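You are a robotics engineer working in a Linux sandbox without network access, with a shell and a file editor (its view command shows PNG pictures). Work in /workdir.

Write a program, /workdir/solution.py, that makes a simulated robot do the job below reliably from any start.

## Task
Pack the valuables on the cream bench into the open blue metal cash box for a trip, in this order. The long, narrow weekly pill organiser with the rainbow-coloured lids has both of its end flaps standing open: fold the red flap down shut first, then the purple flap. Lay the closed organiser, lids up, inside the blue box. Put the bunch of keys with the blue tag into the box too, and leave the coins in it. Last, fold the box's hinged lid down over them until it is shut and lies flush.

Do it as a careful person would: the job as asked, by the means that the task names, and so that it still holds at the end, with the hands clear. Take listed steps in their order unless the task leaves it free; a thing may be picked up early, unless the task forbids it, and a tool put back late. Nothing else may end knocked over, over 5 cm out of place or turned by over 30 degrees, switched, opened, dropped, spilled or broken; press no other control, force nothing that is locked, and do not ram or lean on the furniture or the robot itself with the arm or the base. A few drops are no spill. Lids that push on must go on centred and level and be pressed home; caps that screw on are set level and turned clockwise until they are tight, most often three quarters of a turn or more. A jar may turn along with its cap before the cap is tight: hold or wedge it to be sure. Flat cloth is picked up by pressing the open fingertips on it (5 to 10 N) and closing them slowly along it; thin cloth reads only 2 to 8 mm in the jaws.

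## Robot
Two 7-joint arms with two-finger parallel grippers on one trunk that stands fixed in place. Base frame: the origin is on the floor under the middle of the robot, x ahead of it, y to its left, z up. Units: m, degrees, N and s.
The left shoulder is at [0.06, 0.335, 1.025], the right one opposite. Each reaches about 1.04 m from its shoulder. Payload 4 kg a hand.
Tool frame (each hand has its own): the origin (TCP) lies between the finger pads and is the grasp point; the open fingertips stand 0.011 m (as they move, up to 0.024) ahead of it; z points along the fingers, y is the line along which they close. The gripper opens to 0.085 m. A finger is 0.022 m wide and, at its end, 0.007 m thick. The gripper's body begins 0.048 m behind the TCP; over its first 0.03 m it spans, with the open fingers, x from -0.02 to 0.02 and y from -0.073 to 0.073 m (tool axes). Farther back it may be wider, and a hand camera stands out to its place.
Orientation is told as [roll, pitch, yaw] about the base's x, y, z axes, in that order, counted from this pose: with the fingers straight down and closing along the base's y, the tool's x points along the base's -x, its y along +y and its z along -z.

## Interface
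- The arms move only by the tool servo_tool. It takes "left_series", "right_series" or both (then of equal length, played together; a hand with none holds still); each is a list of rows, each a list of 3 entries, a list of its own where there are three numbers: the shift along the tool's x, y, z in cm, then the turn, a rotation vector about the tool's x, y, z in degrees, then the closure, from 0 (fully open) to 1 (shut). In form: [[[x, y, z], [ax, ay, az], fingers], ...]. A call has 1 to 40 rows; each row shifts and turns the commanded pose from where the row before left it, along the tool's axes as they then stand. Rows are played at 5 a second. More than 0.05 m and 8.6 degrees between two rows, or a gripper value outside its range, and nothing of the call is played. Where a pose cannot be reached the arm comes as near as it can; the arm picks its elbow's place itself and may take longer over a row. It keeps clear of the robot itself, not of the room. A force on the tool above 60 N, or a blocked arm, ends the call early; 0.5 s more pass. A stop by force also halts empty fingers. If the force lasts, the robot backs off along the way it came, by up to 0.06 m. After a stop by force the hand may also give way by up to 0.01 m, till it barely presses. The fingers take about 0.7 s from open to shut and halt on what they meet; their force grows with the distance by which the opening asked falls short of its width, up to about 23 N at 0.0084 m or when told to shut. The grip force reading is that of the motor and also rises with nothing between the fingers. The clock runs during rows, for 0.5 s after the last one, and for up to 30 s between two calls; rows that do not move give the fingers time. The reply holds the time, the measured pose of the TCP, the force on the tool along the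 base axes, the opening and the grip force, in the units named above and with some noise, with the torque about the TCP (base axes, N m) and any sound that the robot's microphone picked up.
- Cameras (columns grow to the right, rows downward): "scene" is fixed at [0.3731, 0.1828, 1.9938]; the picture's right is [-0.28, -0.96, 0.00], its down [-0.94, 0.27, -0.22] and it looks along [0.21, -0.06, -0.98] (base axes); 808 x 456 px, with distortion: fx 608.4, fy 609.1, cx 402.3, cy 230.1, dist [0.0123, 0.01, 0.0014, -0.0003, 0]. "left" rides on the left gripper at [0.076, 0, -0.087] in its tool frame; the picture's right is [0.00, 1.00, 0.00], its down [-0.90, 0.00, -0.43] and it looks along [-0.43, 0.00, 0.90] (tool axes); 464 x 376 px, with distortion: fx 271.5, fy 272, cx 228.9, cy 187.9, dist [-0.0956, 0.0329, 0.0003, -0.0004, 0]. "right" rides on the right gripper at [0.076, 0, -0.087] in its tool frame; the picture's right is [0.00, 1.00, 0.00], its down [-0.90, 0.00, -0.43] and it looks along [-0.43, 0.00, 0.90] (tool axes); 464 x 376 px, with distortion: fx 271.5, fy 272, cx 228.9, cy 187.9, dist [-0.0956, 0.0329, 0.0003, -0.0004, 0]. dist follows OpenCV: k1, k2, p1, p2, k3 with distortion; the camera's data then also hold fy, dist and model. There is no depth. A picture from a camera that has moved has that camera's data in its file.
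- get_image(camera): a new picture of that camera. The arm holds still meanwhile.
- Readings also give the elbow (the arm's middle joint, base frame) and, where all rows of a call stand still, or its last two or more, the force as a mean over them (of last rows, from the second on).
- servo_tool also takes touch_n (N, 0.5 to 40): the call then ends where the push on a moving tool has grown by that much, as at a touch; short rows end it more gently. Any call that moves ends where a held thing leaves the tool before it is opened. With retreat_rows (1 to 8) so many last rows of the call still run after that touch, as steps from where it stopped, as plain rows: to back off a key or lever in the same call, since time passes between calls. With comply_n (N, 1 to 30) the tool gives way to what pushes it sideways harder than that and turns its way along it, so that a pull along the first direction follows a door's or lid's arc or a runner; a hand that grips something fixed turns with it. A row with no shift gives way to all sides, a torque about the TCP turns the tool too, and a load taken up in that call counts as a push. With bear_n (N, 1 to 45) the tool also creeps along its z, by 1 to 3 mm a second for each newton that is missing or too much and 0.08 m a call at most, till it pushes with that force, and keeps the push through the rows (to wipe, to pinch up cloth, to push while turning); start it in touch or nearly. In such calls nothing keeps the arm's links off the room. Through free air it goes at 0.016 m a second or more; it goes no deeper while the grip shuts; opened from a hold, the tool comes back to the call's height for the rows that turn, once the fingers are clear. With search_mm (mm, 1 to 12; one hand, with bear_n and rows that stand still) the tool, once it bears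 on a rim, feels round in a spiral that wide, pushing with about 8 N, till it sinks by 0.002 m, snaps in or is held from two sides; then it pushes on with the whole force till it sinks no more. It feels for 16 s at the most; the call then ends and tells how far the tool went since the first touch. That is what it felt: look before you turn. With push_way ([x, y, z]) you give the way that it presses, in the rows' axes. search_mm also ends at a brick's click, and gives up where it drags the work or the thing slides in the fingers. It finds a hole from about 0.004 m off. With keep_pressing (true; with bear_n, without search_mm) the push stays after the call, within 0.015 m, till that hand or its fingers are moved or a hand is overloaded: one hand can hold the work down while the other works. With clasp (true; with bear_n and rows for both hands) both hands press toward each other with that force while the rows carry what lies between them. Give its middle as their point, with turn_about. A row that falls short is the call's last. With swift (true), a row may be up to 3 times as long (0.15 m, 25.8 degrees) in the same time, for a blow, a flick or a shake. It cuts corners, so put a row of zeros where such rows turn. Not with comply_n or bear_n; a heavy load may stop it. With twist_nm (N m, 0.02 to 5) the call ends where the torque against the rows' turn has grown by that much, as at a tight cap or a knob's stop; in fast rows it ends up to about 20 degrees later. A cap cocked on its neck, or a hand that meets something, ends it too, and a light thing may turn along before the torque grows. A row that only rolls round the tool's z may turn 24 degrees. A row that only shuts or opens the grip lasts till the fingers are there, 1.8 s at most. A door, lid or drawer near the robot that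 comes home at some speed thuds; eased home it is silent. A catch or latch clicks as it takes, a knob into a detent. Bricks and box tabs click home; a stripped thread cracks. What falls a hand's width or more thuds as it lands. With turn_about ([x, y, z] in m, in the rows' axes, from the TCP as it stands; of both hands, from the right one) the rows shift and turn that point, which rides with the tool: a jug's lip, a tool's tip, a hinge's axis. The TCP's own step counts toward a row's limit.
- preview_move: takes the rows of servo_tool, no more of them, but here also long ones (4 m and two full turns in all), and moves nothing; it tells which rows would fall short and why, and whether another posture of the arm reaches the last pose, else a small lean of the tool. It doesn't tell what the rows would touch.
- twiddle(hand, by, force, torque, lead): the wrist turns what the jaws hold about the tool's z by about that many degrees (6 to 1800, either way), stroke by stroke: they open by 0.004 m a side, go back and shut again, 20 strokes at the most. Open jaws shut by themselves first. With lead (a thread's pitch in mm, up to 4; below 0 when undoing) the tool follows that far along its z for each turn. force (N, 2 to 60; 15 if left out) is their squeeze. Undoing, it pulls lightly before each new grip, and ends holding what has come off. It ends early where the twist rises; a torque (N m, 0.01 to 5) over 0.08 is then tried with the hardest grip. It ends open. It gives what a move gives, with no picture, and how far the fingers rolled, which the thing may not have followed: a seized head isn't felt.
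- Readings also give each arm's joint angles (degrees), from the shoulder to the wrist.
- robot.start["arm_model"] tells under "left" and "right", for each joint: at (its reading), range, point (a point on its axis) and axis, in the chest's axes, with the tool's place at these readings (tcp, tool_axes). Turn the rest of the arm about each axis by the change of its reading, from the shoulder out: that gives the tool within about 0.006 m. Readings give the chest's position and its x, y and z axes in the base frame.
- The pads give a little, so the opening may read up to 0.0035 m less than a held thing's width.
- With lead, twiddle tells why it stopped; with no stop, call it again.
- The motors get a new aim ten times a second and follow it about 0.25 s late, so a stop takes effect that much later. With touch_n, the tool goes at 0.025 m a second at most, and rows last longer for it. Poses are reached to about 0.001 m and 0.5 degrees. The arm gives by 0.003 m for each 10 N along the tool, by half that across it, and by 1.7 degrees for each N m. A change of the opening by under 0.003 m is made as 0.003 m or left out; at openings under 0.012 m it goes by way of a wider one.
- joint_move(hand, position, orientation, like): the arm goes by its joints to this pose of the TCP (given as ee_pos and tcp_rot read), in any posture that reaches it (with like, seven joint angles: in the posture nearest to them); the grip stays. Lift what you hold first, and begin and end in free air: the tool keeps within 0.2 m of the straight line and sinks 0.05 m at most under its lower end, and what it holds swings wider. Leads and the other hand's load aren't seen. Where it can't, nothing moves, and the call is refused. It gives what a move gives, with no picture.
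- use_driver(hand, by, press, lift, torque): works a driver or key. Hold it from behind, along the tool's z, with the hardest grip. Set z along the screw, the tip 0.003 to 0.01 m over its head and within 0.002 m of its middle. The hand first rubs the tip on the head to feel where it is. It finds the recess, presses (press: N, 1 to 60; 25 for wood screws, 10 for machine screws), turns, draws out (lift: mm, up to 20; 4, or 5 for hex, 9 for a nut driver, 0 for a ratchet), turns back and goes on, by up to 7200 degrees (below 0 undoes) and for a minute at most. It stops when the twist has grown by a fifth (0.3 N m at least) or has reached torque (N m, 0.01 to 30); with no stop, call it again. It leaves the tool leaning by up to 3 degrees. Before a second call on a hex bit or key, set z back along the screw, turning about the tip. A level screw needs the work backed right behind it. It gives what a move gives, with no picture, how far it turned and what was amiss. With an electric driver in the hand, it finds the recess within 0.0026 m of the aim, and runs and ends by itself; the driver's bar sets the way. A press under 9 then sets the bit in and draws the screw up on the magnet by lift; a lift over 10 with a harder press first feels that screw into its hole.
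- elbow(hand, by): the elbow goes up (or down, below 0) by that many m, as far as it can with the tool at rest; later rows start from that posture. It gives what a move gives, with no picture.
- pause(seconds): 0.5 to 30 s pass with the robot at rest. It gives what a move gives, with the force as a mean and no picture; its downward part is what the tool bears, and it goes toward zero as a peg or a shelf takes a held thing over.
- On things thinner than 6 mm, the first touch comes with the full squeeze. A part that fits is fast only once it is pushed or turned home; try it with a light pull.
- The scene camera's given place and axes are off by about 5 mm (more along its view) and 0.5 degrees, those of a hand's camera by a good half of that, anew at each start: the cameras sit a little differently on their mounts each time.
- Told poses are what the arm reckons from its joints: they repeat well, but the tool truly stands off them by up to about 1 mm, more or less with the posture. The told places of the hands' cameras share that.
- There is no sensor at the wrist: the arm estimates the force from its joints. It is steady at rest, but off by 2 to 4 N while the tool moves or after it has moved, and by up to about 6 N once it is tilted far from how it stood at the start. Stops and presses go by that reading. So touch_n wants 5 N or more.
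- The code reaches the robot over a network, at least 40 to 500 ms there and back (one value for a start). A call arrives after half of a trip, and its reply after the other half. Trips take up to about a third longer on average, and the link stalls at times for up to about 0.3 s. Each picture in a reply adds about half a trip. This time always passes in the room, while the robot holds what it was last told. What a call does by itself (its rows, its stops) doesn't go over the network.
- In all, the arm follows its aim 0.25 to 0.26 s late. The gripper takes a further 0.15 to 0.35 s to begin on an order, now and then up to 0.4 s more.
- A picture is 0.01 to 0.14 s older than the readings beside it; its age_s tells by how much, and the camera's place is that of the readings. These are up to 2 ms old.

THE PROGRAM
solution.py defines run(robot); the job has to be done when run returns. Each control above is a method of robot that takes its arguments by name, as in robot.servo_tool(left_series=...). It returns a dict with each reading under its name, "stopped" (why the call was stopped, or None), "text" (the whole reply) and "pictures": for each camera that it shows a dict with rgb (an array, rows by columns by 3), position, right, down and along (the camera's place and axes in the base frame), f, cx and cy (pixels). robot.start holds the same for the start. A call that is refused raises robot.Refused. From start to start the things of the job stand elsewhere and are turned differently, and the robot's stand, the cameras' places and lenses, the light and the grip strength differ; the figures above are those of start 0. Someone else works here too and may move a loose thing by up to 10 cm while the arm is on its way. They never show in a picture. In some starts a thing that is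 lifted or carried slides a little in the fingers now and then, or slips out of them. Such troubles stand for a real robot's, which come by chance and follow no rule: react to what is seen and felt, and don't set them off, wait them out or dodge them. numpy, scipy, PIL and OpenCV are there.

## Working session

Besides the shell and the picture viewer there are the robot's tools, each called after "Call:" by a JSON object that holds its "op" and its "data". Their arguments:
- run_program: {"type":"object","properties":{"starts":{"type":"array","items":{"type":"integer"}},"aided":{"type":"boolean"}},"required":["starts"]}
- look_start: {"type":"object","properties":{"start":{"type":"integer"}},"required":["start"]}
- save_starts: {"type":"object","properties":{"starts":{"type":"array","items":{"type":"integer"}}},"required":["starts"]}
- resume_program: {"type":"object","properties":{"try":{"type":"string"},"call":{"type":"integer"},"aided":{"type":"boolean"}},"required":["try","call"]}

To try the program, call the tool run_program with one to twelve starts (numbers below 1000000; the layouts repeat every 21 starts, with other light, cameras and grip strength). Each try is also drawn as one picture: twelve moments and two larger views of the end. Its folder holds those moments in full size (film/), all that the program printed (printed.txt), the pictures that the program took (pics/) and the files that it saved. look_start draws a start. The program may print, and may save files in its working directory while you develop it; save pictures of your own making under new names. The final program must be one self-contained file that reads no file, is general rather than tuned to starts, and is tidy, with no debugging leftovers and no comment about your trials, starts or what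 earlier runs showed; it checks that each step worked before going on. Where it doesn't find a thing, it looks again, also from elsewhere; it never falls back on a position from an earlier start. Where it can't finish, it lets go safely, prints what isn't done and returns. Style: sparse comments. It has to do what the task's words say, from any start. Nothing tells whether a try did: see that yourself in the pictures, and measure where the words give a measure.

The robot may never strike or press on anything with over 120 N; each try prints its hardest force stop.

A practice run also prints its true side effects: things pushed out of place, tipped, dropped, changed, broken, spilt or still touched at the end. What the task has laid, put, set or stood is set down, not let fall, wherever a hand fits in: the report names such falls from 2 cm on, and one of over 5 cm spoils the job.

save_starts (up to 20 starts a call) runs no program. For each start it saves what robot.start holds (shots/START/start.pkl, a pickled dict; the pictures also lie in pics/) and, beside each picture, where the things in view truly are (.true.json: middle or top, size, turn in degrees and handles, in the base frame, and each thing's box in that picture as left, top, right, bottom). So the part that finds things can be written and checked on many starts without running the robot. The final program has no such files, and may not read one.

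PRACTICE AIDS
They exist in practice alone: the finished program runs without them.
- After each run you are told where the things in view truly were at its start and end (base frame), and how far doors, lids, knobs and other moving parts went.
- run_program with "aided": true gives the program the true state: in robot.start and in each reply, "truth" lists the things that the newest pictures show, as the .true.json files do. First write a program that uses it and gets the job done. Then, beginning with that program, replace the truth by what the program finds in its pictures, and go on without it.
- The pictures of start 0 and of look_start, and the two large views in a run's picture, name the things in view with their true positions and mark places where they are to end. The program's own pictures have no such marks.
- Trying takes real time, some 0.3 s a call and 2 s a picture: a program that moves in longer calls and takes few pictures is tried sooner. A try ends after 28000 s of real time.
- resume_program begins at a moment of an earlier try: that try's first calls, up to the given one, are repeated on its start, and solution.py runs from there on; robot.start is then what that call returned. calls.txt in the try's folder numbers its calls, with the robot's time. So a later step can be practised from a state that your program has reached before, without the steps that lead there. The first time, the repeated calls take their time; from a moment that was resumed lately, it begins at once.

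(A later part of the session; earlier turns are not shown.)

```bash
cd /workdir && cat src/a_shapes.py src/b_see.py
```

```text
"""Packs the pill organiser and the keys into the cash box and shuts the box."""
import itertools
from dataclasses import dataclass, replace
from functools import partial

import cv2
import numpy as np
from scipy import ndimage
from scipy.optimize import least_squares
from scipy.spatial.transform import Rotation

BENCH = 0.81
FREE_STRIP = 0.26
UP = np.array([0.0, 0.0, 1.0])
FINGERS_DOWN = np.diag([-1.0, 1.0, -1.0])
CAMERA = np.array([0.076, 0.0, -0.087])
OPEN = 0.085

# Organiser frame: origin under its middle, x from the red to the purple end, hinges at +y.
CELL = 0.0297
FLAP_HINGE = np.array([0.0, 0.020, 0.025])
FLAP_OPEN = 110.0
LID_COLOURS = ("red", "orange", "yellow", "green", "teal", "sky", "purple")
ORGANISER_GRIP = 0.048

# Box frame: origin under its middle, x along its long side, hinge at +y.
BOX_HALF = np.array([0.125, 0.084])
BOX_RIM = 0.053
BOX_FLOOR = 0.004
COIN_TOP = 0.006
BOX_HINGE = np.array([0.0, 0.086, 0.054])
LID_DEPTH = 0.028
LID_OPEN = 105.0

# Keys frame: origin under their middle, x from the ring to the blades.
KEY_HEADS = [(-0.020, 0.011), (-0.007, 0.0215), (-0.001, 0.019), (0.006, 0.007),
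             (0.006, -0.007), (0.0, -0.018), (-0.005, -0.0215), (-0.020, -0.012)]
KEY_PIVOT = np.array([-0.021, 0.0])
KEY_FAN = (-31.0, 0.0, 31.0)
KEYS_LENGTH = 0.070

# Hue, its spread and the least saturation.
COLOURS = {"red": (0, 14, 0.3), "orange": (27, 12, 0.35), "yellow": (50, 12, 0.33),
           "green": (122, 30, 0.2), "teal": (175, 20, 0.2), "sky": (209, 14, 0.3),
           "purple": (275, 28, 0.17), "blue": (222, 22, 0.2)}


def turn(axis, degrees):
    axis = np.asarray(axis, float)
    return Rotation.from_rotvec(axis / np.linalg.norm(axis) * np.radians(degrees)).as_matrix()


def spin(degrees):
    c, s = np.cos(np.radians(degrees)), np.sin(np.radians(degrees))
    return np.array([[c, -s, 0.0], [s, c, 0.0], [0.0, 0.0, 1.0]])


def heading(vector):
    return float(np.degrees(np.arctan2(vector[1], vector[0])))


def wrap(degrees):
    return (degrees + 180.0) % 360.0 - 180.0


def angle_between(a, b):
    return float(np.degrees(np.arccos(np.clip((np.trace(a.T @ b) - 1) / 2, -1, 1))))


@dataclass(frozen=True)
class Frame:
    p: np.ndarray
    R: np.ndarray

    @staticmethod
    def flat(x, y, yaw, z=BENCH):
        return Frame(np.array([x, y, z], float), spin(yaw))

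    def __call__(self, points):
        return np.asarray(points, float) @ self.R.T + self.p

    def __matmul__(self, other):
        return Frame(self(other.p), self.R @ other.R)

    def local(self, points):
        return (np.asarray(points, float) - self.p) @ self.R

    def inverse(self):
        return Frame(-self.p @ self.R, self.R.T)

    def shifted(self, by):
        return Frame(self.p + by, self.R)

    def near(self, other, metres, degrees):
        return np.linalg.norm(self.p - other.p) < metres and angle_between(self.R, other.R) < degrees

    @property
    def yaw(self):
        return heading(self.R[:, 0])

    @property
    def tilt(self):
        return float(np.degrees(np.arccos(np.clip(self.R[2, 2], -1, 1))))


def hinged(pivot, degrees):
    """Frame of a lid that is opened about a hinge along x; the lid extends along its -y."""
    c, s = np.cos(np.radians(degrees)), np.sin(np.radians(degrees))
    return Frame(pivot, np.array([[1.0, 0.0, 0.0], [0.0, c, s], [0.0, -s, c]]))


def corners(xs, ys, zs):
    return np.array(list(itertools.product(xs, ys, zs)), float)


def rounded(levels, radius=0.008):
    """Vertices of the box's rounded outline at each (height, inset)."""
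    points = []
    for (z, inset), a in itertools.product(levels, np.radians([0, 45, 90])):
        corner = BOX_HALF - radius + (radius - inset) * np.array([np.cos(a), np.sin(a)])
        points += [(sx * corner[0], sy * corner[1], z) for sx in (-1, 1) for sy in (-1, 1)]
    return np.array(points)


BASE_SHAPE = rounded([(0.0, 0.005), (0.006, 0.0), (BOX_RIM, 0.0)])
LID_SHAPE = rounded([(0.0, 0.0), (LID_DEPTH - 0.010, 0.0), (LID_DEPTH - 0.002, 0.007)]) - [0, BOX_HINGE[1], 0]
FLAP_SHAPE = corners((-0.014, 0.014), (-0.048, 0.0), (-0.002, 0.0005))


def box_parts(lid_angle):
    return [("blue", BASE_SHAPE), ("blue", hinged(BOX_HINGE, lid_angle)(LID_SHAPE))]


def flap_frame(cell, degrees):
    return hinged(FLAP_HINGE + [(cell - 3) * CELL, 0, 0], degrees)


def organiser_parts(cells):
    return [(LID_COLOURS[i], flap_frame(i, 0.0)(FLAP_SHAPE)) for i in cells]


def tip_ahead(width):
    """How far the fingertips stand ahead of the TCP at this opening."""
    return np.sqrt(0.05715 ** 2 - (width / 2 - 0.0055) ** 2) - 0.0326


def fingertips(width):
    return corners((-0.011, 0.011), (-width / 2 - 0.007, width / 2 + 0.007), (tip_ahead(width),))


def finger_balls(width):
    tip, half = tip_ahead(width), width / 2
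    balls = []
    for side in (-1, 1):
        for x in (-0.005, 0.005):
            balls.append((x, side * (half + 0.004), tip - 0.005, 0.0055))
            balls += [(x, side * (half + 0.007), tip - back, 0.007) for back in (0.013, 0.023, 0.033)]
        knuckle = np.array([side * (half + 0.018), tip - 0.054])
        root = np.array([side * (0.050 + 0.06 * width), -0.072 - 0.15 * width])
        balls += [(0.0, *(knuckle + t * (root - knuckle)), 0.016) for t in (0.0, 0.33, 0.67, 1.0)]
        balls.append((0.0, side * (half + 0.006), tip - 0.047, 0.012))
    return np.array(balls + [(0.0, y, -0.07, 0.022) for y in (-0.02, 0.0, 0.02)])


WRIST_BALLS = np.array(
    [(0.0, 0.0, -back, 0.041) for back in (0.11, 0.14, 0.17, 0.20, 0.235, 0.27)]
    + [(0.0, 0.0, -0.31, 0.055), (0.083, 0.0, -0.098, 0.024), (0.055, 0.0, -0.112, 0.014)]
    + [(-0.04, 0.0, -back, 0.02) for back in (0.09, 0.113)]
    + [(0.06, y, -0.147, 0.025) for y in (-0.028, 0.0, 0.028)])


def hand_balls(width):
    """Balls (x, y, z, radius) in the tool frame that cover the hand, its camera and the wrist."""
    return np.vstack([finger_balls(width), WRIST_BALLS])


class Grid:
    """Square cells on the bench's plane; rows run along x, columns along y."""

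    def __init__(self, low, high, cell):
        self.low, self.cell = np.array(low, float), cell
        self.x, self.y = np.meshgrid(*(np.arange(a, b, cell) for a, b in zip(low, high)), indexing="ij")

    @staticmethod
    def around(point, reach, cell):
        return Grid(point[:2] - reach, point[:2] + reach, cell)

    def points(self, z):
        return np.stack([self.x, self.y, np.full_like(self.x, z)], -1)

    def place(self, index):
        return self.low + self.cell * np.asarray(index, float)


def work_area(cell):
    return Grid((0.42, -0.8), (1.0, 0.8), cell)


class View:
    """One picture with its camera; `seen` is 0 where the hand's own fingers hide the room."""

    def __init__(self, picture, tool=None, width=None):
        self.camera = picture
        self.rgb = np.asarray(picture["rgb"], np.float32) / 255
        self.eye = np.asarray(picture["position"], float)
        self.axes = np.array([picture[k] for k in ("right", "down", "along")], float)
        self.hsv = cv2.cvtColor(cv2.GaussianBlur(self.rgb, (0, 0), 0.6), cv2.COLOR_RGB2HSV)
        self.seen = np.ones(self.rgb.shape[:2], np.float32)
        self.tints = {}
        if tool is not None:
            balls = finger_balls(width)
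            centres = tool(balls[:, :3])
            sizes = picture["f"] * (balls[:, 3] + 0.002) / ((centres - self.eye) @ self.axes[2])
            for (u, v), size in zip(self.project(centres), sizes):
                cv2.circle(self.seen, (int(u), int(v)), int(size), 0.0, -1)

    def project(self, points):
        local = (np.asarray(points, float) - self.eye) @ self.axes.T
        depth = np.maximum(local[..., 2], 1e-3)
        x, y = np.clip(local[..., 0] / depth, -2, 2), np.clip(local[..., 1] / depth, -2, 2)
        k1, k2, p1, p2, k3 = self.camera.get("dist", np.zeros(5))
        r = x * x + y * y
        gain = np.maximum(1 + r * (k1 + r * (k2 + r * k3)), 0.6)
        u = x * gain + 2 * p1 * x * y + p2 * (r + 2 * x * x)
        v = y * gain + p1 * (r + 2 * y * y) + 2 * p2 * x * y
        c = self.camera
        return np.stack([c["cx"] + c["f"] * u, c["cy"] + c.get("fy", c["f"]) * v], -1)

    def on_level(self, pixel, z):
        c = self.camera
        ray = np.array([(pixel[0] - c["cx"]) / c["f"], (pixel[1] - c["cy"]) / c["f"], 1.0]) @ self.axes
        return self.eye + ray * (z - self.eye[2]) / ray[2]

    def pixels_per_metre(self, point):
        return self.camera["f"] / np.linalg.norm(point - self.eye)

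    def tint(self, colour):
        if colour not in self.tints:
            hue, spread, least = COLOURS[colour]
            h, s, v = cv2.split(self.hsv)
            match = np.clip(1.4 * np.exp(-(wrap(h - hue) / spread) ** 2), 0, 1)
            self.tints[colour] = match * np.clip((s - least) / 0.2, 0, 1) * np.clip((v - 0.05) / 0.05, 0, 1)
        return self.tints[colour]

    @staticmethod
    def sample(image, pixels):
        pixels = np.asarray(pixels, np.float32)
        rows = pixels if pixels.ndim == 3 else pixels[None]
        values = cv2.remap(image, rows[..., 0], rows[..., 1], cv2.INTER_LINEAR)
        return values if pixels.ndim == 3 else values[0]

    def read(self, image, points):
        return self.sample(image, self.project(points))

    def silhouette(self, frame, parts):
        mask = np.zeros(self.seen.shape, np.uint8)
        for _, shape in parts:
            hull = cv2.convexHull(self.project(frame(shape)).astype(np.float32))
            cv2.fillConvexPoly(mask, np.round(hull).astype(np.int32), 1)
        return mask

    def outline(self, vertices, count):
        """Points on the contour of a convex body as (first vertex, second vertex, share between them)."""
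        rays = vertices - self.eye
        ahead = rays.mean(0) / np.linalg.norm(rays.mean(0))
        across = np.cross(self.axes[1], ahead)
        flat = np.stack([rays @ across, rays @ np.cross(ahead, across)], -1)
        flat /= np.maximum(rays @ ahead, 0.01)[:, None]
        first = cv2.convexHull(flat.astype(np.float32), returnPoints=False)[:, 0]
        second = np.roll(first, -1)
        ends = np.concatenate([[0], np.cumsum(np.linalg.norm(flat[second] - flat[first], axis=1))])
        stops = (np.arange(count) + 0.5) / count * ends[-1]
        side = np.searchsorted(ends, stops) - 1
        return first[side], second[side], ((stops - ends[side]) / np.diff(ends)[side])[:, None]


def find_edges(view, frame, parts, reach, count):
    """Seeks the edge of each part's colour across its expected contour, `reach` metres either way."""
    found, sought = [], 0
    for index, (colour, shape) in enumerate(parts):
        vertices = frame(shape)
        first, second, share = view.outline(vertices, count)
        points = vertices[first] + share * (vertices[second] - vertices[first])
        pixels = view.project(points)
        along = view.project(points + 0.01 * (vertices[second] - vertices[first])) - pixels
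        normals = np.stack([along[:, 1], -along[:, 0]], -1) / (np.linalg.norm(along, axis=1)[:, None] + 1e-9)
        span = int(np.clip(reach * view.pixels_per_metre(vertices.mean(0)), 2, 40)) + 2
        steps = np.arange(-span, span + 0.1, 0.5)
        lines = pixels[:, None] + steps[None, :, None] * normals[:, None]
        usable = view.sample(view.seen, lines).min(1) > 0.9
        twins = [part for i, part in enumerate(parts) if i != index and part[0] == colour]
        if twins:
            covered = view.silhouette(frame, twins)
            usable &= view.sample(covered, pixels[:, None] + normals[:, None] * [[0], [2], [5]]).max(1) == 0
        profile = view.sample(view.tint(colour), lines)
        drop = (profile[:, :-8] + profile[:, 1:-7] + profile[:, 2:-6]
                - profile[:, 6:-2] - profile[:, 7:-1] - profile[:, 8:]) / 3
        steps = steps[4:-4]
        best = np.argmax(drop * (1 - 0.3 * (steps / span) ** 2), 1)
        colours = view.sample(view.rgb, lines)
        change = np.linalg.norm(colours[:, 5:-3] - colours[:, 3:-5], axis=2)
        weight = change ** 2 * (np.abs(steps - steps[best][:, None] - 0.5) <= 2) + 1e-9
        bloom = 0.5 if colour == "blue" else 0.0
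        targets = pixels + normals * ((weight @ steps) / weight.sum(1) + bloom)[:, None]
        good = usable & (drop[np.arange(count), best] > 0.3)
        found.append((first[good], second[good], share[good], targets[good], normals[good]))
        sought += usable.sum()
    return found, sought


@dataclass(frozen=True)
class Sighting:
    frame: Frame
    quality: float
    lid: float = 0.0


LYING = (0.05, 0.05, 1e-5, 1e-4, 1e-4, 0.5, 1e-2)
PROPPED = (0.05, 0.05, 0.01, 0.2, 0.2, 0.5, 1e-2)


def fit(view, guess, parts_at, freedom, reaches, count):
    """Fits pose and lid angle to the picture; `freedom` is the spread allowed to each of the seven."""
    def posed(values):
        change = values * freedom
        frame = Frame(guess.frame.p + change[:3], Rotation.from_rotvec(change[3:6]).as_matrix() @ guess.frame.R)
        return frame, guess.lid + change[6]

    def misses(values):
        frame, lid = posed(values)
        rows = []
        for (_, shape), (first, second, share, targets, normals) in zip(parts_at(lid), edges):
            points = frame(shape[first] + share * (shape[second] - shape[first]))
            rows.append(((view.project(points) - targets) * normals).sum(1))
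        return np.concatenate(rows)

    values, scale = np.zeros(7), view.pixels_per_metre(guess.frame.p)
    for reach in reaches:
        frame, lid = posed(values)
        edges, sought = find_edges(view, frame, parts_at(lid), reach, count)
        if sum(len(e[0]) for e in edges) < 15:
            return replace(guess, quality=0.0)
        values = least_squares(lambda v: np.concatenate([misses(v), 0.7 * v]), values, loss="cauchy",
                               f_scale=max(0.7, 0.25 * reach * scale), max_nfev=15).x
    frame, lid = posed(values)
    agreeing = np.sum(np.abs(misses(values)) < max(1.3, 0.0018 * scale))
    return Sighting(frame, float(agreeing / max(sought, 60)), lid)


def fit_organiser(view, frame, cells=range(1, 6), freedom=LYING):
    parts = organiser_parts(cells)
    return fit(view, Sighting(frame, 0.0), lambda _: parts, freedom, (0.012, 0.007, 0.004, 0.003), 28)


def fit_box(view, guess, lid_freedom=0.01):
    """The height is left a little free to take up the camera's own error, then put back on the bench."""
    slack = 0.008 * np.linalg.norm(guess.frame.p - view.eye)
    freedom = (0.05, 0.05, slack, 1e-4, 1e-4, 0.5, lid_freedom)
    box = fit(view, guess, box_parts, freedom, (0.02, 0.012, 0.006, 0.004), 110)
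    return replace(box, frame=Frame.flat(*box.frame.p[:2], box.frame.yaw))


def pad_contrast(view, tool, errors, gap):
    """How well the open pads' outline shows where it would if the camera sat off by each of these errors."""
    edge = np.array([(0.0097, 0.006, 0), (0.0097, 0, 0), (-0.0097, 0, 0), (-0.0097, 0, -0.028)])
    edge += [0, OPEN / 2 - 0.0007, tip_ahead(OPEN) - 0.0018]
    points, normals = [], []
    for side, (a, b) in itertools.product((-1, 1), zip(edge, edge[1:])):
        line = np.linspace(a, b, 14)[1:-1] * [1, side, 1]
        u, v = np.diff(view.project(tool(line[[0, -1]])), axis=0)[0]
        points.append(line)
        normals.append(np.tile(side * np.array([-v, u]) / np.hypot(u, v), (len(line), 1)))
    pixels = view.project(tool(np.vstack(points) - errors[:, None]))
    pad, room = (view.sample(view.rgb, pixels + sign * gap * np.vstack(normals)) for sign in (-1, 1))
    dark_grey = np.clip(1 - np.ptp(pad, axis=2) / 0.3, 0, 1) * np.clip(1.5 - pad.max(2) / 0.5, 0, 1)
    return (np.sqrt(np.linalg.norm(room - pad, axis=2)) * dark_grey).mean(1)


def mount_error(shots):
    """How far a hand's camera sits off its told place (tool axes), from (view, tool) pairs with open jaws."""
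    error = np.zeros(3)
    for reach, gap in ((0.011, 2.5), (0.003, 1.5), (0.0008, 1.0)):
        errors = error + corners(*[np.linspace(-reach, reach, 15)] * 3)
        contrast = np.mean([pad_contrast(view, tool, errors, gap) for view, tool in shots], 0)
        error = errors[np.argmax(contrast - 300 * (errors ** 2).sum(1))]
    return error


def row_of_lids(view, z):
    """The likeliest place on one level for the five middle lids in their order of colours."""
    grid = work_area(0.003)
    pixels = view.project(grid.points(z))
    maps = [cv2.blur(view.sample(view.tint(colour), pixels), (9, 9)) for colour in LID_COLOURS[1:6]]
    maps = [np.sqrt(cv2.GaussianBlur(m, (0, 0), 2).clip(0)) for m in maps]
    best = (0.0, None)
    for yaw in range(0, 360, 5):
        step = spin(yaw)[:2, 0] * CELL / grid.cell
        votes = np.sort([ndimage.shift(m, np.round((2 - i) * step), order=0) for i, m in enumerate(maps)], 0)
        score = (votes.sum(0) + votes[1] - votes[4]) / 5
        index = np.unravel_index(np.argmax(score), score.shape)
        if score[index] > best[0]:
            centre = grid.place(index) + 0.004 * spin(yaw)[:2, 1]
            best = (float(score[index]), Frame.flat(*centre, yaw, z - FLAP_HINGE[2]))
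    return best


def best_of(sightings, least):
    return max((s for s in sightings if s is not None and s.quality > least), key=lambda s: s.quality, default=None)


def find_organiser(view, floor=BENCH):
    score, frame = row_of_lids(view, floor + FLAP_HINGE[2])
    asides = (0.0, -0.009, 0.009) if score > 0.35 else ()
    return best_of((fit_organiser(view, frame.shifted(aside * frame.R[:, 1])) for aside in asides), 0.5)


def find_propped_organiser(view):
    """Finds the organiser where it leans on the box or lies across it."""
    guesses = [row_of_lids(view, BENCH + height + FLAP_HINGE[2])[1] for height in (0.025, 0.05)]
    tilted = [guess @ Frame(np.zeros(3), turn((0, 1, 0), pitch)) for guess in guesses if guess for pitch in (-18, 0, 18)]
    rough = [fit_organiser(view, frame, freedom=PROPPED).frame for frame in tilted]
    return best_of((fit_organiser(view, frame, freedom=PROPPED) for frame in rough), 0.6)


def flap_angle(view, frame, cell):
    """The angle at which an end flap best covers the patch of its colour, or None where it is not seen."""
    angles = (0, 35, 70, FLAP_OPEN)
    masks = np.array([view.silhouette(frame @ flap_frame(cell, a), [(None, FLAP_SHAPE)]) * view.seen > 0 for a in angles])
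    coloured = (view.tint(LID_COLOURS[cell]) > 0.3) & masks.any(0)
    overlap = (masks & coloured).sum((1, 2)) / ((masks | coloured).sum((1, 2)) + 20)
    return angles[int(np.argmax(overlap))] if overlap.max() > 0.35 else None


def find_box(view):
    blue = ((view.tint("blue") > 0.5) & (view.seen > 0)).astype(np.uint8)
    count, labels, stats, centres = cv2.connectedComponentsWithStats(
        cv2.morphologyEx(blue, cv2.MORPH_CLOSE, np.ones((7, 7), np.uint8)))
    guesses = []
    for label in range(1, count):
        middle = view.on_level(centres[label], BENCH + 0.07)
        area = stats[label, cv2.CC_STAT_AREA] / view.pixels_per_metre(middle) ** 2
        if area < 0.015 or not (0.35 < middle[0] < 1.0 and abs(middle[1]) < 0.8):
            continue
        blob = ndimage.binary_fill_holes(labels == label)
        for lid, yaw in itertools.product((LID_OPEN, 0.0), range(0, 360, 10)):
            frame, parts = Frame.flat(*middle[:2], yaw), box_parts(lid)
            for _ in range(2):
                m = cv2.moments(view.silhouette(frame, parts), True)
                drawn = np.array([m["m10"], m["m01"]]) / max(m["m00"], 1)
                frame = frame.shifted(middle - view.on_level(drawn, BENCH + 0.07))
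            mask = view.silhouette(frame, parts) * view.seen > 0
            guesses.append(Sighting(frame, (mask & blob).sum() / (mask | blob).sum(), lid))
    guesses.sort(key=lambda g: -g.quality)
    return best_of((fit_box(view, guess) for guess in guesses[:5]), 0.5)


def box_has_moved(view, earlier, box):
    """A small shift shows in the fit, a large one as blue where an earlier view from this camera had none."""
    same = fit_box(view, box)
    was_blue = cv2.dilate((earlier.tint("blue") > 0.3).astype(np.uint8), np.ones((5, 5), np.uint8))
    around = view.silhouette(box.frame, [(None, corners((-0.24, 0.24), (-0.2, 0.26), (0.0, 0.2)))])
    fresh = ((view.tint("blue") > 0.6) & (around > was_blue)).sum() / view.pixels_per_metre(box.frame.p) ** 2
    return fresh > 0.003 or (same.quality > 0.4 and not same.frame.near(box.frame, 0.012, 5))


def keys_pattern(yaw, cell):
    size, fine = 2 * int(0.052 / cell) + 1, 4
    image = np.zeros((size * fine, size * fine), np.float32)

    def spots(points):
        turned = np.asarray(points) @ spin(yaw)[:2, :2].T
        return np.round(turned[:, ::-1] / cell * fine + (size * fine - 1) / 2).astype(np.int32)

    ring = KEY_PIVOT + 0.0125 * np.array([spin(a)[:2, 0] for a in range(0, 360, 20)])
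    cv2.polylines(image, [spots(ring)], True, 0.5, max(1, int(0.002 / cell * fine)))
    for angle in KEY_FAN:
        blade = np.array([(0.025, -0.004), (0.054, -0.0035), (0.054, 0.0035), (0.025, 0.004)])
        cv2.fillPoly(image, [spots(KEY_PIVOT + blade @ spin(angle)[:2, :2].T)], 0.7)
    cv2.fillPoly(image, [spots(KEY_HEADS)], 1.0)
    return cv2.resize(image, (size, size), interpolation=cv2.INTER_AREA)


def match_keys(marks, known, grid, yaws, floor, count):
    """The best places for the keys' pattern in a top view of marks, by weighted correlation."""
    def gather(image, kernel):
        return cv2.filter2D(image, -1, kernel, borderType=cv2.BORDER_CONSTANT)

    blur, scores = 0.0012 / grid.cell, []
    marks = cv2.GaussianBlur(marks, (0, 0), blur)
    for yaw in yaws:
        pattern = cv2.GaussianBlur(keys_pattern(yaw, grid.cell), (0, 0), blur)
        near = (ndimage.distance_transform_edt(pattern < 0.2) * grid.cell < 0.014).astype(np.float32)
        n = gather(known, near) + 1e-3
        m, t = gather(known * marks, near), gather(known, pattern)
        shared = gather(known * marks, pattern) - m * t / n
        spread = ((gather(known * marks ** 2, near) - m * m / n + 0.01 * n)
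                  * (gather(known, pattern ** 2) - t * t / n).clip(1e-3))
        scores.append(shared / np.sqrt(spread.clip(1e-6)) * np.clip((t / pattern.sum() - 0.4) / 0.4, 0, 1))
    which, score, found = np.argmax(scores, 0), np.max(scores, 0), []
    for _ in range(count):
        index = np.unravel_index(np.argmax(score), score.shape)
        x, y = grid.place(index)
        found.append(Sighting(Frame.flat(x, y, yaws[which[index]], floor), float(score[index])))
        score[np.hypot(grid.x - x, grid.y - y) < 0.06] = -1
    return found


def keys_on_bench(view, grid, hidden, yaws, count):
    pixels = view.project(grid.points(BENCH + 0.004))
    top = view.sample(view.rgb, pixels)
    known = (view.sample(view.seen * (1 - hidden), pixels) > 0.9).astype(np.float32)
    small = cv2.resize(top, None, fx=grid.cell / 0.005, fy=grid.cell / 0.005, interpolation=cv2.INTER_AREA)
    ground = cv2.morphologyEx(cv2.medianBlur(small, 3), cv2.MORPH_CLOSE, np.ones((11, 11), np.uint8))
    ratio = top / (cv2.resize(ground, top.shape[1::-1]) + 0.02)
    hue, saturation, _ = cv2.split(cv2.cvtColor(top, cv2.COLOR_RGB2HSV))
    gaudy = np.clip((saturation - 0.45) / 0.15, 0, 1) * (np.abs(wrap(hue - 40)) > 18) * (np.abs(hue - 225) > 30)
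    marks = np.clip((1 - ratio.min(2) - 0.1) / 0.45, 0, 1) * (1 - gaudy)
    return match_keys(marks.astype(np.float32), known, grid, yaws, BENCH, count)


def box_mask(view, box):
    if box is None:
        return np.zeros(view.seen.shape, np.float32)
    mask = view.silhouette(box.frame, box_parts(box.lid))
    margin = 2 * int(0.004 * view.pixels_per_metre(box.frame.p)) + 3
    return cv2.dilate(mask, np.ones((margin, margin), np.uint8)).astype(np.float32)


def search_keys(view, box, clutter):
    grid = Grid((clutter.front - 0.1, -0.8), (clutter.line + 0.05, 0.8), 0.0025)
    guesses = keys_on_bench(view, grid, box_mask(view, box), np.arange(0, 360, 15), 6)
    return [g.frame for g in guesses if g.quality > 0.6 and clutter.distance(g.frame.p) > 0.01]


def find_keys(view, box, near):
    hidden = box_mask(view, box)
    rough = keys_on_bench(view, Grid.around(near, 0.17, 0.002), hidden, np.arange(0, 360, 10), 4)
    fine = [keys_on_bench(view, Grid.around(r.frame.p, 0.065, 0.001), hidden, r.frame.yaw + np.arange(-8, 9, 2), 1)[0]
            for r in rough if r.quality > max(0.6, rough[0].quality - 0.1)]
    return best_of(fine, 0.66)


def find_keys_in_box(view, box, organiser):
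    """The keys are where the floor lacks its blue; glare pales that blue but does not take it away."""
    grid = Grid.around(box.frame.p, 0.15, 0.002)
    points = grid.points(BENCH + COIN_TOP + 0.003)
    inside = (np.abs(box.frame.local(points)[..., :2]) < BOX_HALF - 0.005).all(-1)
    hidden = view.silhouette(organiser, [(None, corners((-0.108, 0.108), (-0.031, 0.024), (0.0, 0.027)))])
    red, _, blue = np.moveaxis(view.read(view.rgb, points), -1, 0)
    coins = ndimage.binary_dilation(view.read(view.tint("orange"), points) > 0.3, iterations=2)
    known = inside & (view.read(view.seen * (1 - hidden), points) > 0.9) & ~coins & (blue < 0.97)
    if known.sum() < 500:
        return None
    marks = np.clip(1.4 - 3.5 * (blue - red) / np.median((blue - red)[known]), 0, 1)
    return best_of(match_keys(marks.astype(np.float32), known.astype(np.float32), grid, np.arange(0, 360, 10),
                              BENCH + COIN_TOP, 1), 0.48)


class Clutter:
    """Where other things stand: whatever is strongly coloured, and all behind the line where their row begins."""

    def __init__(self, view, box, organiser):
        self.grid = grid = work_area(0.005)
        hidden = box_mask(view, box)
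        if organiser is not None:
            hidden += view.silhouette(organiser, [(None, corners((-0.12, 0.12), (-0.04, 0.055), (0, 0.075)))])
        coloured = (view.hsv[..., 1] > 0.42) & (view.hsv[..., 2] > 0.15) & (hidden == 0)
        things = view.read(coloured.astype(np.float32), grid.points(BENCH + 0.02)) > 0.5
        things = ndimage.binary_opening(things & (grid.x > box.frame.p[0] - 0.03), np.ones((4, 4)))
        columns = things.any(0) & (np.abs(grid.y[0]) < 0.55)
        fronts = grid.x[np.argmax(things, 0), 0][columns]
        self.line = float(np.percentile(fronts, 20)) if columns.sum() > 10 else box.frame.p[0] + 0.15
        self.front = self.line - FREE_STRIP
        things |= grid.x > self.line
        self.field = grid.cell * (ndimage.distance_transform_edt(~things) - ndimage.distance_transform_edt(things))

    def distance(self, points):
        index = np.round((points[..., :2] - self.grid.low) / self.grid.cell).astype(int)
        index = np.clip(index, 0, np.array(self.field.shape) - 1)
        return self.field[index[..., 0], index[..., 1]]
```

View /workdir/runs/024_start15/pics/123_right.png

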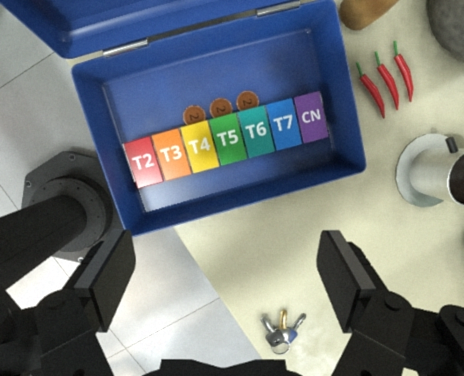

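```bash
cd /workdir && cat src/c_move.py src/d_plan.py
```

```text
UPPER_ARM, FOREARM, WRIST_TO_TCP = 0.421, 0.314, 0.3095
CLUTTER_HEIGHT = 0.17
BLOCKED = 100.0


class Trouble(Exception):
    """A step did not go as planned."""


class Cramped(Trouble):
    """No hand can make the move."""


def tool_axes(yaw, lean=(0.0, 0.0)):
    """Fingers down and turned by `yaw`, then the wrist leant toward `lean` by its length in degrees."""
    return Rotation.from_rotvec(np.radians([-lean[1], lean[0], 0.0])).as_matrix() @ spin(yaw) @ FINGERS_DOWN


def yaw_and_lean(axes):
    back = -axes[:, 2]
    lean = back[:2] / (np.linalg.norm(back[:2]) + 1e-9) * np.degrees(np.arccos(np.clip(back[2], -1, 1)))
    return heading(-(tool_axes(0.0, lean) @ FINGERS_DOWN).T @ axes[:, 0]), lean


def leans(sizes, count=8):
    return [np.zeros(2)] + [size * spin(a)[:2, 0] for size in sizes for a in np.arange(count) * 360 / count]


def over(values, limit):
    return np.clip(values - limit, 0, None)


def unpacked(frames):
    return np.array([f.p for f in frames]), np.array([f.R for f in frames])


def backed(frame, by):
    return frame.shifted(-by * frame.R[:, 2])


def levelled(frame, points, z):
    """The frame, raised or lowered until the lowest of its points is at this height."""
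    return frame.shifted(UP * (z - frame(points)[:, 2].min()))


def touching(axes, point, normal):
    """The pose in which the shut fingertips meet a surface with this normal at this point."""
    tips = fingertips(0.0) @ axes.T
    weights = np.exp(-(tips - tips[0]) @ normal / 0.0004)
    return Frame(point - weights @ tips / weights.sum(), axes)


def block(frame, low, high):
    low, high = np.array(low, float), np.array(high, float)
    return Frame(frame((low + high) / 2), frame.R), (high - low) / 2


def block_gaps(blocks, points):
    gaps = np.full(points.shape[:-1], 1.0)
    for frame, half in blocks:
        outside = np.abs(frame.local(points)) - half
        gaps = np.minimum(gaps, np.linalg.norm(outside.clip(0), axis=-1) + outside.max(-1).clip(None, 0))
    return gaps


def wall_blocks(box):
    (x, y), t = BOX_HALF, 0.003
    return [block(box.frame, (a, b, 0), (c, d, BOX_RIM))
            for a, b, c, d in ((-x, -y, x, t - y), (-x, y - t, x, y + 0.004), (-x, -y, t - x, y), (x - t, -y, x, y))]


def lid_block(frame, degrees):
    return block(frame @ hinged(BOX_HINGE, degrees), (-BOX_HALF[0], -0.174, 0), (BOX_HALF[0], 0, LID_DEPTH))


def organiser_block(frame):
    return block(frame, (-0.105, -0.028, 0), (0.105, 0.020, 0.026))


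def flap_block(frame, cell):
    return block(frame @ flap_frame(cell, FLAP_OPEN), (-0.014, -0.048, -0.002), (0.014, 0, 0.001))


ORGANISER_BALLS = np.array([(x, y, 0.013, 0.013) for x in np.linspace(-0.093, 0.093, 9) for y in (-0.016, 0.008)])
KEY_BALLS = np.array([(x, y, 0.004, 0.005) for x, y in (
    (-0.030, 0), (-0.022, 0.009), (-0.022, -0.009), (0.030, 0), (0.020, 0.027), (0.020, -0.027),
    (-0.007, 0.017), (-0.007, -0.017), (0.008, 0.0), (0.026, 0.014), (0.026, -0.014))])


def carried(balls, held):
    return np.column_stack([held(balls[:, :3]), balls[:, 3]])


@dataclass
class Room:
    blocks: list
    clutter: Clutter

    def spare(self, points):
        """How far points on the bench lie from the box, or below 0 where they leave the bench's free strip."""
        margin = min(self.clutter.distance(points).min() - 0.015, points[:, 0].min() - self.clutter.front)
        return margin if margin < 0 else block_gaps(self.blocks, points).min()

    def cost(self, places, axes, balls, berth=0.025):
        centres = places[:, None] + np.einsum("nij,kj->nki", axes, balls[:, :3])
        hard = (block_gaps(self.blocks, centres) - balls[:, 3]).min(1)
        beside = (self.clutter.distance(centres) if self.clutter else 1.0) - balls[:, 3]
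        above = centres[..., 2] - balls[:, 3] - BENCH
        soft = np.minimum(np.maximum(beside, above - CLUTTER_HEIGHT), beside + 0.10).min(1)
        return (50 * over(berth, hard) + 150 * over(0.008, hard) + 20 * over(0.025, soft)
                + BLOCKED * ((hard < 0.002) | (above.min(1) < -0.006)))

    def unseen(self, frames, points):
        """For each pose of a hand, the share of the points that its camera would miss."""
        places, axes = unpacked(frames)
        eyes = places + axes @ CAMERA
        rays = points - eyes[:, None]
        local = np.einsum("nki,nij->nkj", rays, axes)
        pitch = np.degrees(np.arctan2(-local[..., 0], local[..., 2]))
        framed = (pitch > -5) & (pitch < 40) & (np.abs(local[..., 1]) < 0.55 * np.linalg.norm(local, axis=2))
        along = eyes[:, None, None] + np.linspace(0, 0.9, 12)[:, None] * rays[:, :, None]
        return 1 - (framed & (block_gaps(self.blocks, along).min(2) > 0)).mean(1)


class Hand:
    def __init__(self, robot, side):
        self.robot, self.side = robot, side
        self.outward = 1.0 if side == "left" else -1.0
        self.shoulder = np.array(robot.start["chest position"]) + [0.06, 0.335 * self.outward, 0.0]
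        self.note(robot.start)
        self.aim, self.opening = self.pose, min(self.width, OPEN)
        self.clicked = False
        self.mount_error, self.shots = np.zeros(3), []
        if side in robot.start["pictures"]:
            self.calibrate(robot.start["pictures"][side])

    def note(self, reply):
        axes = Rotation.from_euler("xyz", reply[self.side + "_tcp_rot"], degrees=True).as_matrix() @ FINGERS_DOWN
        self.pose = Frame(np.array(reply[self.side + "_ee_pos"], float), axes)
        self.width = reply[self.side + "_gripper_width"]
        self.joints = reply[self.side + "_joint angles"]
        self.push = reply[self.side + "_contact_force"][2]

    def calibrate(self, picture):
        if self.width > OPEN - 0.001 and len(self.shots) < 4:
            self.shots.append((View(picture), self.pose))
            self.mount_error = mount_error(self.shots)

    def look(self):
        picture = self.robot.get_image(camera=self.side)["pictures"][self.side]
        self.calibrate(picture)
        return View({**picture, "position": picture["position"] + self.pose.R @ self.mount_error}, self.pose, self.width)

    def posture(self, places, axes):
        """Shoulder-to-wrist distance, wrist bend and the last joint's way from its stop, with the elbow up and out."""
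        reach = places - WRIST_TO_TCP * axes[:, :, 2] - self.shoulder
        distance = np.linalg.norm(reach, axis=1, keepdims=True)
        along = reach / distance
        side = np.cross(UP, along)
        side /= np.linalg.norm(side, axis=1, keepdims=True)
        foot = np.minimum((distance ** 2 + UPPER_ARM ** 2 - FOREARM ** 2) / (2 * distance), UPPER_ARM)
        bulge = 0.9 * np.cross(along, side) + 0.436 * self.outward * side
        forearm = reach - foot * along - np.sqrt(UPPER_ARM ** 2 - foot ** 2) * bulge
        local = np.einsum("ni,nij->nj", forearm / np.linalg.norm(forearm, axis=1, keepdims=True), axes)
        bend = np.degrees(np.arccos(np.clip(local[:, 2], -1, 1)))
        return distance[:, 0], bend, np.degrees(np.arctan2(-local[:, 1], -local[:, 0])) % 360

    def strain(self, places, axes):
        distance, bend, wind = self.posture(places, axes)
        slack = np.minimum(wind, 360 - wind)
        return (25 * over(distance, 0.70) + 0.05 * over(bend, 105) + 0.04 * over(40, bend) + 0.03 * over(35, slack)
                + BLOCKED * ((distance > 0.726) | (distance < 0.3) | (bend > 114) | (bend < 18) | (slack < 12)))

    def cost(self, room, frames, balls, berth=0.025):
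        places, axes = unpacked(frames)
        return self.strain(places, axes) + room.cost(places, axes, balls, berth)

    def unwound(self, frame, wind=None):
        """The yaw counted so that turning evenly between two such yaws never crosses the wrist's stop."""
        if wind is None:
            wind = self.posture(frame.p[None], frame.R[None])[2][0]
        return wrap(yaw_and_lean(frame.R)[0] - wind) + wind

    @property
    def yaw(self):
        return self.unwound(self.aim, 180 - self.outward * self.joints[6])

    def within_reach(self, place, yaw, lean):
        """The lean, grown toward the shoulder as far as it takes to reach this place."""
        toward = (self.shoulder - place)[:2] / np.linalg.norm((self.shoulder - place)[:2])
        tries = [lean + extra * toward for extra in range(0, 45, 4)]
        axes = np.array([tool_axes(yaw, t) for t in tries])
        distance, bend, _ = self.posture(np.tile(place, (len(tries), 1)), axes)
        return tries[int(np.argmax((distance < 0.712) & (bend < 108)))]

    def route(self, room, goal, balls, laden):
        """The cheapest way up, across and down, as (cost, frames); a load stays low and away from the bench's edge."""
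        start, (first_yaw, last_yaw) = self.aim, (self.yaw, self.unwound(goal))
        first, last = (start.p, first_yaw, yaw_and_lean(start.R)[1]), (goal.p, last_yaw, yaw_and_lean(goal.R)[1])

        def stop(place, z, turned):
            place, yaw = np.append(place[:2], z), first_yaw + turned * (last_yaw - first_yaw)
            return place, yaw, self.within_reach(place, yaw, first[2] + turned * (last[2] - first[2]))

        lowest = max(start.p[2], goal.p[2])
        heights = [lowest] + [z for z in BENCH + np.array([0.11, 0.16, 0.21, 0.27, 0.30, 0.33]) if z > lowest + 0.01]
        asides = [np.zeros(3)] + [0.05 * spin(a)[:, 0] for a in (180, 90, -90, 0)]
        ways = [(0.0, [])]
        for z, aside, turned in itertools.product(heights, asides, (0, 1)):
            effort = 2 * np.linalg.norm(aside) + 2 * (z - lowest)
            ways.append((effort + 0.1 * turned, [(start.p + aside, z, 0), (start.p + aside, z, turned), (goal.p, z, 1)]))
            for share in (0.25, 0.45, 0.65) if laden and not aside[1] else ():
                place = start.p + share * (goal.p - start.p) + aside
                ways.append((effort, [(place, start.p[2], turned), (place, z, turned), (goal.p, z, 1)]))
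        ends, best = self.cost(room, [start, goal], balls).max(), (np.inf, None)
        for effort, middle in sorted(ways, key=lambda way: way[0]):
            if effort < best[0]:
                stops = [first] + [stop(*entry) for entry in middle] + [last]
                frames = [f for a, b in zip(stops, stops[1:]) for f in self.glide(a, b)]
                costs, places = self.cost(room, frames, balls), unpacked(frames)[0]
                if laden:
                    effort += 4 * (places[:, 2] - start.p[2]).clip(0).mean() + 15 * over(room.clutter.front + 0.04, places[:, 0].min())
                best = min(best, (effort + over(costs.max(), ends) + 0.5 * costs.mean(), frames), key=lambda way: way[0])
        return best

    @staticmethod
    def glide(a, b):
        count = int(np.ceil(max(np.linalg.norm(b[0] - a[0]) / 0.03,
                                (abs(b[1] - a[1]) + np.linalg.norm(b[2] - a[2])) / 8) - 1e-6))
        return [Frame(a[0] + t * (b[0] - a[0]), tool_axes(a[1] + t * (b[1] - a[1]), a[2] + t * (b[2] - a[2])))
                for t in np.linspace(0, 1, count + 1)] if count > 0 else [Frame(a[0], tool_axes(a[1], a[2]))]

    def rows(self, frames, step, degrees):
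        rows, reached, at = [], [], self.aim
        for goal in frames:
            twist = Rotation.from_matrix(at.R.T @ goal.R).as_rotvec()
            count = max(1, int(np.ceil(max(np.linalg.norm(goal.p - at.p) / step,
                                           np.degrees(np.linalg.norm(twist)) / degrees) - 1e-3)))
            shift, part = (goal.p - at.p) / count, Rotation.from_rotvec(twist / count).as_matrix()
            for _ in range(count):
                rows.append([(100 * shift @ at.R).tolist(), np.degrees(twist / count).tolist(),
                             float(np.clip(1 - self.opening / OPEN, 0, 1))])
                at = Frame(at.p + shift, at.R @ part)
                reached.append(at)
        return rows, reached

    def reaches(self, frames):
        frames = frames[:-1:int(np.ceil(len(frames) / 30))] + frames[-1:]
        rows, _ = self.rows(frames, 1.0, 60.0)
        return "fall short" not in self.robot.preview_move(**{self.side + "_series": rows[:40]})["text"]

    def follow(self, frames, step=0.04, degrees=8.4, **options):
        """Plays the frames and returns why the arm stopped early, or None."""
        rows, reached = self.rows(frames, step, degrees)
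        for i in range(0, len(rows), 40):
            reply = self.robot.servo_tool(**{self.side + "_series": rows[i:i + 40]}, **options)
            self.note(reply)
            self.clicked |= "click" in str(reply.get("heard", ""))
            self.aim = reached[i:i + 40][-1]
            if reply["stopped"] or "out of reach" in reply["text"]:
                level = angle_between(self.aim.R, self.pose.R) < 1.0
                self.aim = Frame(self.pose.p, self.aim.R if level else self.pose.R)
            if reply["stopped"]:
                return reply["stopped"]
        return None

    def move(self, frames, step=0.04, degrees=8.4):
        stopped = self.follow(frames, step, degrees)
        if stopped or not frames[-1].near(self.pose, 0.012, 4.0):
            raise Trouble(f"the {self.side} hand did not arrive ({stopped or 'it fell short'})")

    def feel(self, frames, newtons=7.0, step=0.005):
        """Moves gently and tells whether it met something."""
        stopped = self.follow(frames, step, 3.0, touch_n=newtons)
        if stopped and "as much as was asked" not in stopped:
            raise Trouble(f"the {self.side} hand was stopped ({stopped})")
        return stopped is not None

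    def press(self, newtons):
        """Presses down a little more at a time until a catch clicks or the push is this hard."""
        start = self.aim
        for depth in np.arange(0.004, 0.08, 0.004):
            if self.follow([start.shifted(-depth * UP)], 0.001) or self.clicked or self.push > newtons:
                break
        top = self.pose(fingertips(0.0))[:, 2].min()
        self.move([start], 0.02)
        return top

    def way(self, room, goal, load=None, width=0.0):
        balls = hand_balls(max(self.width, width))
        cost, frames = self.route(room, goal, balls if load is None else np.vstack([balls, load]), load is not None)
        return frames if cost < BLOCKED / 2 else None

    def travel(self, room, goal, load=None, opening=None):
        frames = self.way(room, goal, load, opening or 0.0)
        if frames is None:
            raise Trouble(f"no free way for the {self.side} hand")
        if opening is not None:
            self.opening = opening
        self.move(frames)

    def jaws(self, opening):
        self.opening = opening
        self.follow([self.aim])

    def swing(self, goal):
        """Goes by the joints through free air, into the plain elbow-up posture."""
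        wind = self.posture(goal.p[None], goal.R[None])[2][0]
        like = self.outward * np.array([-35, 0, -15, 0, 0, 0, 180 - wind]) + [0, 10, 0, 97, 0, 85, 0]
        if not goal.near(self.pose, 0.02, 5) or np.abs(like - self.joints).max() > 40:
            orientation = Rotation.from_matrix(goal.R @ FINGERS_DOWN).as_euler("xyz", degrees=True)
            self.note(self.robot.joint_move(hand=self.side, position=goal.p.tolist(),
                                            orientation=orientation.tolist(), like=like.tolist()))
            self.aim = goal if goal.near(self.pose, 0.003, 1) else self.pose


RED, PURPLE = 0, 6
RISE = 0.068
SIGHT = np.array([-0.267, 0.0, 0.964])
LID_TOPS = np.array([((cell - 3) * CELL, -0.004, 0.028) for cell in range(1, 6)])
ORGANISER_TOPS = corners(np.linspace(-0.11, 0.11, 5), (-0.028, 0.02), (0.028,))
KEY_TOPS = np.array([(-0.035, 0, 0.008), (0.035, 0, 0.008), (0.0, 0.028, 0.008), (0.0, -0.028, 0.008)])
BOX_TOPS = corners((-0.13, 0.13), (-0.09, 0.07), (BOX_RIM + 0.005,))


def attitudes(yaw, sizes, every=30):
    """Tool axes all round, upright and leaning, each with a small penalty for its lean."""
    return [(0.01 * np.linalg.norm(lean), tool_axes(yaw + more, lean))
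            for more in range(0, 360, every) for lean in leans(sizes)]


def vantages(room, points, distance):
    target, options = points.mean(0), []
    for (_, axes), nearer in itertools.product(attitudes(0, (15, 30, 45)), (1.0, 0.85)):
        ray = axes @ SIGHT
        options.append((3 * (1 + ray[2]) + 1 - nearer, [Frame(target - nearer * distance * ray - axes @ CAMERA, axes)]))
    return with_view(options, room, points)


def with_view(options, room, points, weight=3.0):
    missed = room.unseen([frames[0] for _, frames in options], points) if options else []
    return [(penalty + weight * share, frames) for (penalty, frames), share in zip(options, missed)]


def flap_folds(organiser, cell):
    """Hover, start behind the flap, then the arc that takes it down."""
    options = []
    flaps = [organiser @ flap_frame(cell, degrees) for degrees in (FLAP_OPEN, 95, 75, 55, 35, 12)]
    spot = np.array([0.001 * np.sign(cell - 3), -0.036, 0.0])
    for penalty, axes in attitudes(organiser.yaw, (15, 30)):
        arc = [touching(axes, flap(spot), flap.R[:, 2]) for flap in flaps]
        start = arc[0].shifted(0.02 * organiser.R[:, 1])
        askew = 0.4 * (1 - abs(axes[:, 1] @ organiser.R[:, 1]))
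        options += [(2 * penalty + askew + extra, [backed(start, height), start] + arc[1:])
                    for height, extra in ((0.06, 0.0), (0.10, 0.1))]
    return options


def grips(frame, yaw, pitches, width, height):
    """Poses with the jaws across `frame`, from either side and leant about the line they close along."""
    poses = []
    for flip, pitch in itertools.product((0, 180), pitches):
        axes = spin(yaw + flip) @ FINGERS_DOWN @ turn((0, 1, 0), pitch)
        tips = fingertips(width) @ axes.T
        centre = np.append(-(tip_ahead(width) - height - 0.002) * axes[:2, 2], height - tips[:, 2].min())
        poses.append((abs(pitch), frame @ Frame(centre, axes)))
    return poses


def organiser_grips(organiser):
    return [(0.02 * pitch + 25 * abs(along), pose) for along in (0.0, -0.015, 0.015, -0.03, 0.03)
            for pitch, pose in grips(organiser @ Frame(np.array([along, -0.004, 0.0]), np.eye(3)), 0,
                                     range(-40, 41, 10), ORGANISER_GRIP, 0.004)]


def organiser_beds(box):
    """The two ways the organiser can lie along the box's front wall."""
    return [box @ Frame(np.array([0.0, -0.018, COIN_TOP]) + spin(yaw) @ [0, 0.004, 0], spin(yaw)) for yaw in (0, 180)]


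def bench_beds(room, box, keys):
    """Free places on the bench from which the other hand could take the organiser, the likeliest first."""
    beds = [Frame.flat(room.clutter.front + x, y, yaw) for x, y, yaw in itertools.product(
        (0.035, 0.07, 0.11, 0.15), np.arange(-0.4, 0.41, 0.04), range(0, 180, 15))]
    beds = [bed for bed in beds if room.spare(bed(ORGANISER_TOPS)) > 0.035
            and all(np.linalg.norm(bed.p - other.p) > 0.19 for other in keys)]
    return sorted(beds, key=lambda bed: bed.p[0] + abs(bed.p[1] + box.p[1]) - min(room.spare(bed(ORGANISER_TOPS)), 0.06))


def laying(bed, held, axes):
    """Above the bed and in the bed, for a hand with these axes that holds the organiser like this."""
    middle = np.array([0.0, -0.004, 0.012])
    lowest = held(corners((-0.105, 0.105), (-0.02, 0.02), (0.0,)))
    laid = levelled(Frame(bed(middle) - axes @ held(middle), axes), lowest, bed.p[2])
    return [laid.shifted(RISE * UP), laid]


def organiser_carries(organiser, beds):
    """Hover, grip, above the bed and in the bed."""
    return [(penalty, [backed(grip, 0.08), grip] + laying(bed, grip.inverse() @ organiser, bed.R @ organiser.R.T @ grip.R))
            for penalty, grip in organiser_grips(organiser) for bed in beds]


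def corrected_layings(bed, held, axes):
    """Ways to lay an organiser that has turned in the fingers, with more or less of that turn made good."""
    twist = Rotation.from_matrix(axes.T @ bed.R @ held.R.T).as_rotvec()
    return [(2 * (1 - share) * np.linalg.norm(twist), laying(bed, held, axes @ Rotation.from_rotvec(share * twist).as_matrix()))
            for share in (0.0, 0.33, 0.67, 1.0)]


def key_grips(keys):
    """Hover and grip, with the jaws closing from the ring to the tip of the middle key."""
    options = []
    for askew, (height, extra) in itertools.product((-12, 0, 12), ((0.075, 0.0), (0.055, 0.2))):
        options += [(0.15 * pitch + 0.04 * abs(askew) + extra, [backed(pose, height), pose])
                    for pitch, pose in grips(keys, 90 + askew, (0, -5, 5, -10, 10, -20, 20, -30, 30), KEYS_LENGTH, -0.004)]
    return options


def key_beds(room, box, held):
    """Above and on a free strip of the box's floor, for keys that are held like this."""
    options, lowest = [], np.vstack([fingertips(KEYS_LENGTH), held(KEY_BALLS[:, :3] * [1, 1, 0])])
    spots = box(corners((-0.04, 0.0, 0.04), (-0.041, 0.036, 0.039, 0.042), (0.0,)))
    for (penalty, axes), spot in itertools.product(attitudes(box.yaw, (6, 12, 24), 15), spots):
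        laid = levelled(Frame(spot - axes @ held.p, axes), lowest, box.p[2] + COIN_TOP)
        options.append((penalty + 150 * (laid(held.p)[2] - box.p[2] - COIN_TOP), [laid.shifted(RISE * UP), laid]))
    points = np.array([(frames[1] @ held)(KEY_BALLS[:, :3]) for _, frames in options])
    to_fillet = (BOX_HALF - 0.009 - np.abs(box.local(points)[..., :2])).min(-1)
    gaps = np.minimum(block_gaps(room.blocks, points), to_fillet).min(1) - 0.005
    return [(penalty + 200 * over(0.004, gap), frames) for (penalty, frames), gap in zip(options, gaps)]


def slides(room, outline, spot):
    """Hover, fingertips on a thing's top, and the end of a slide that takes it away from the box."""
    options = []
    for way in (0.06 * spin(a)[:, 0] for a in range(0, 360, 20)):
        if block_gaps(room.blocks, outline + 0.2 * way).min() > block_gaps(room.blocks, outline).min():
            spare = room.spare(outline + way)
            poses = [(penalty, touching(axes, spot, UP)) for penalty, axes in attitudes(0, (15, 30, 45)) if spare > 0]
            options += [(2 * penalty - 30 * spare, [backed(pose, 0.06), pose, pose.shifted(way)]) for penalty, pose in poses]
    return options


def lid_pushes(box):
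    """Hover, start behind the lid's top edge, and the level push that tips the lid over."""
    options = []
    for (penalty, axes), along, behind in itertools.product(
            attitudes(box.yaw, (15, 30, 45)), (-0.07, -0.035, 0.0, 0.035, 0.07), (0.18, 0.20)):
        push = [touching(axes, box((along, y, 0.195)), UP) for y in (behind, 0.12, 0.04)]
        options.append((penalty + abs(along), [push[0].shifted(0.05 * UP)] + push))
    return options


def lid_presses(box, angle):
    """Hover, then the arc on the lid's top that ends just over its place when shut."""
    options = []
    lids = [box @ hinged(BOX_HINGE, degrees) for degrees in np.linspace(angle + 8, 6, 4)]
    for (penalty, axes), along in itertools.product(attitudes(box.yaw, (12, 24)), (-0.04, 0.0, 0.04)):
        arc = [touching(axes, lid((along, -0.148, LID_DEPTH)), lid.R[:, 2]) for lid in lids]
        options.append((3 * penalty + 3 * abs(along), [arc[0].shifted(0.03 * lids[0].R[:, 2])] + arc))
    return options
```

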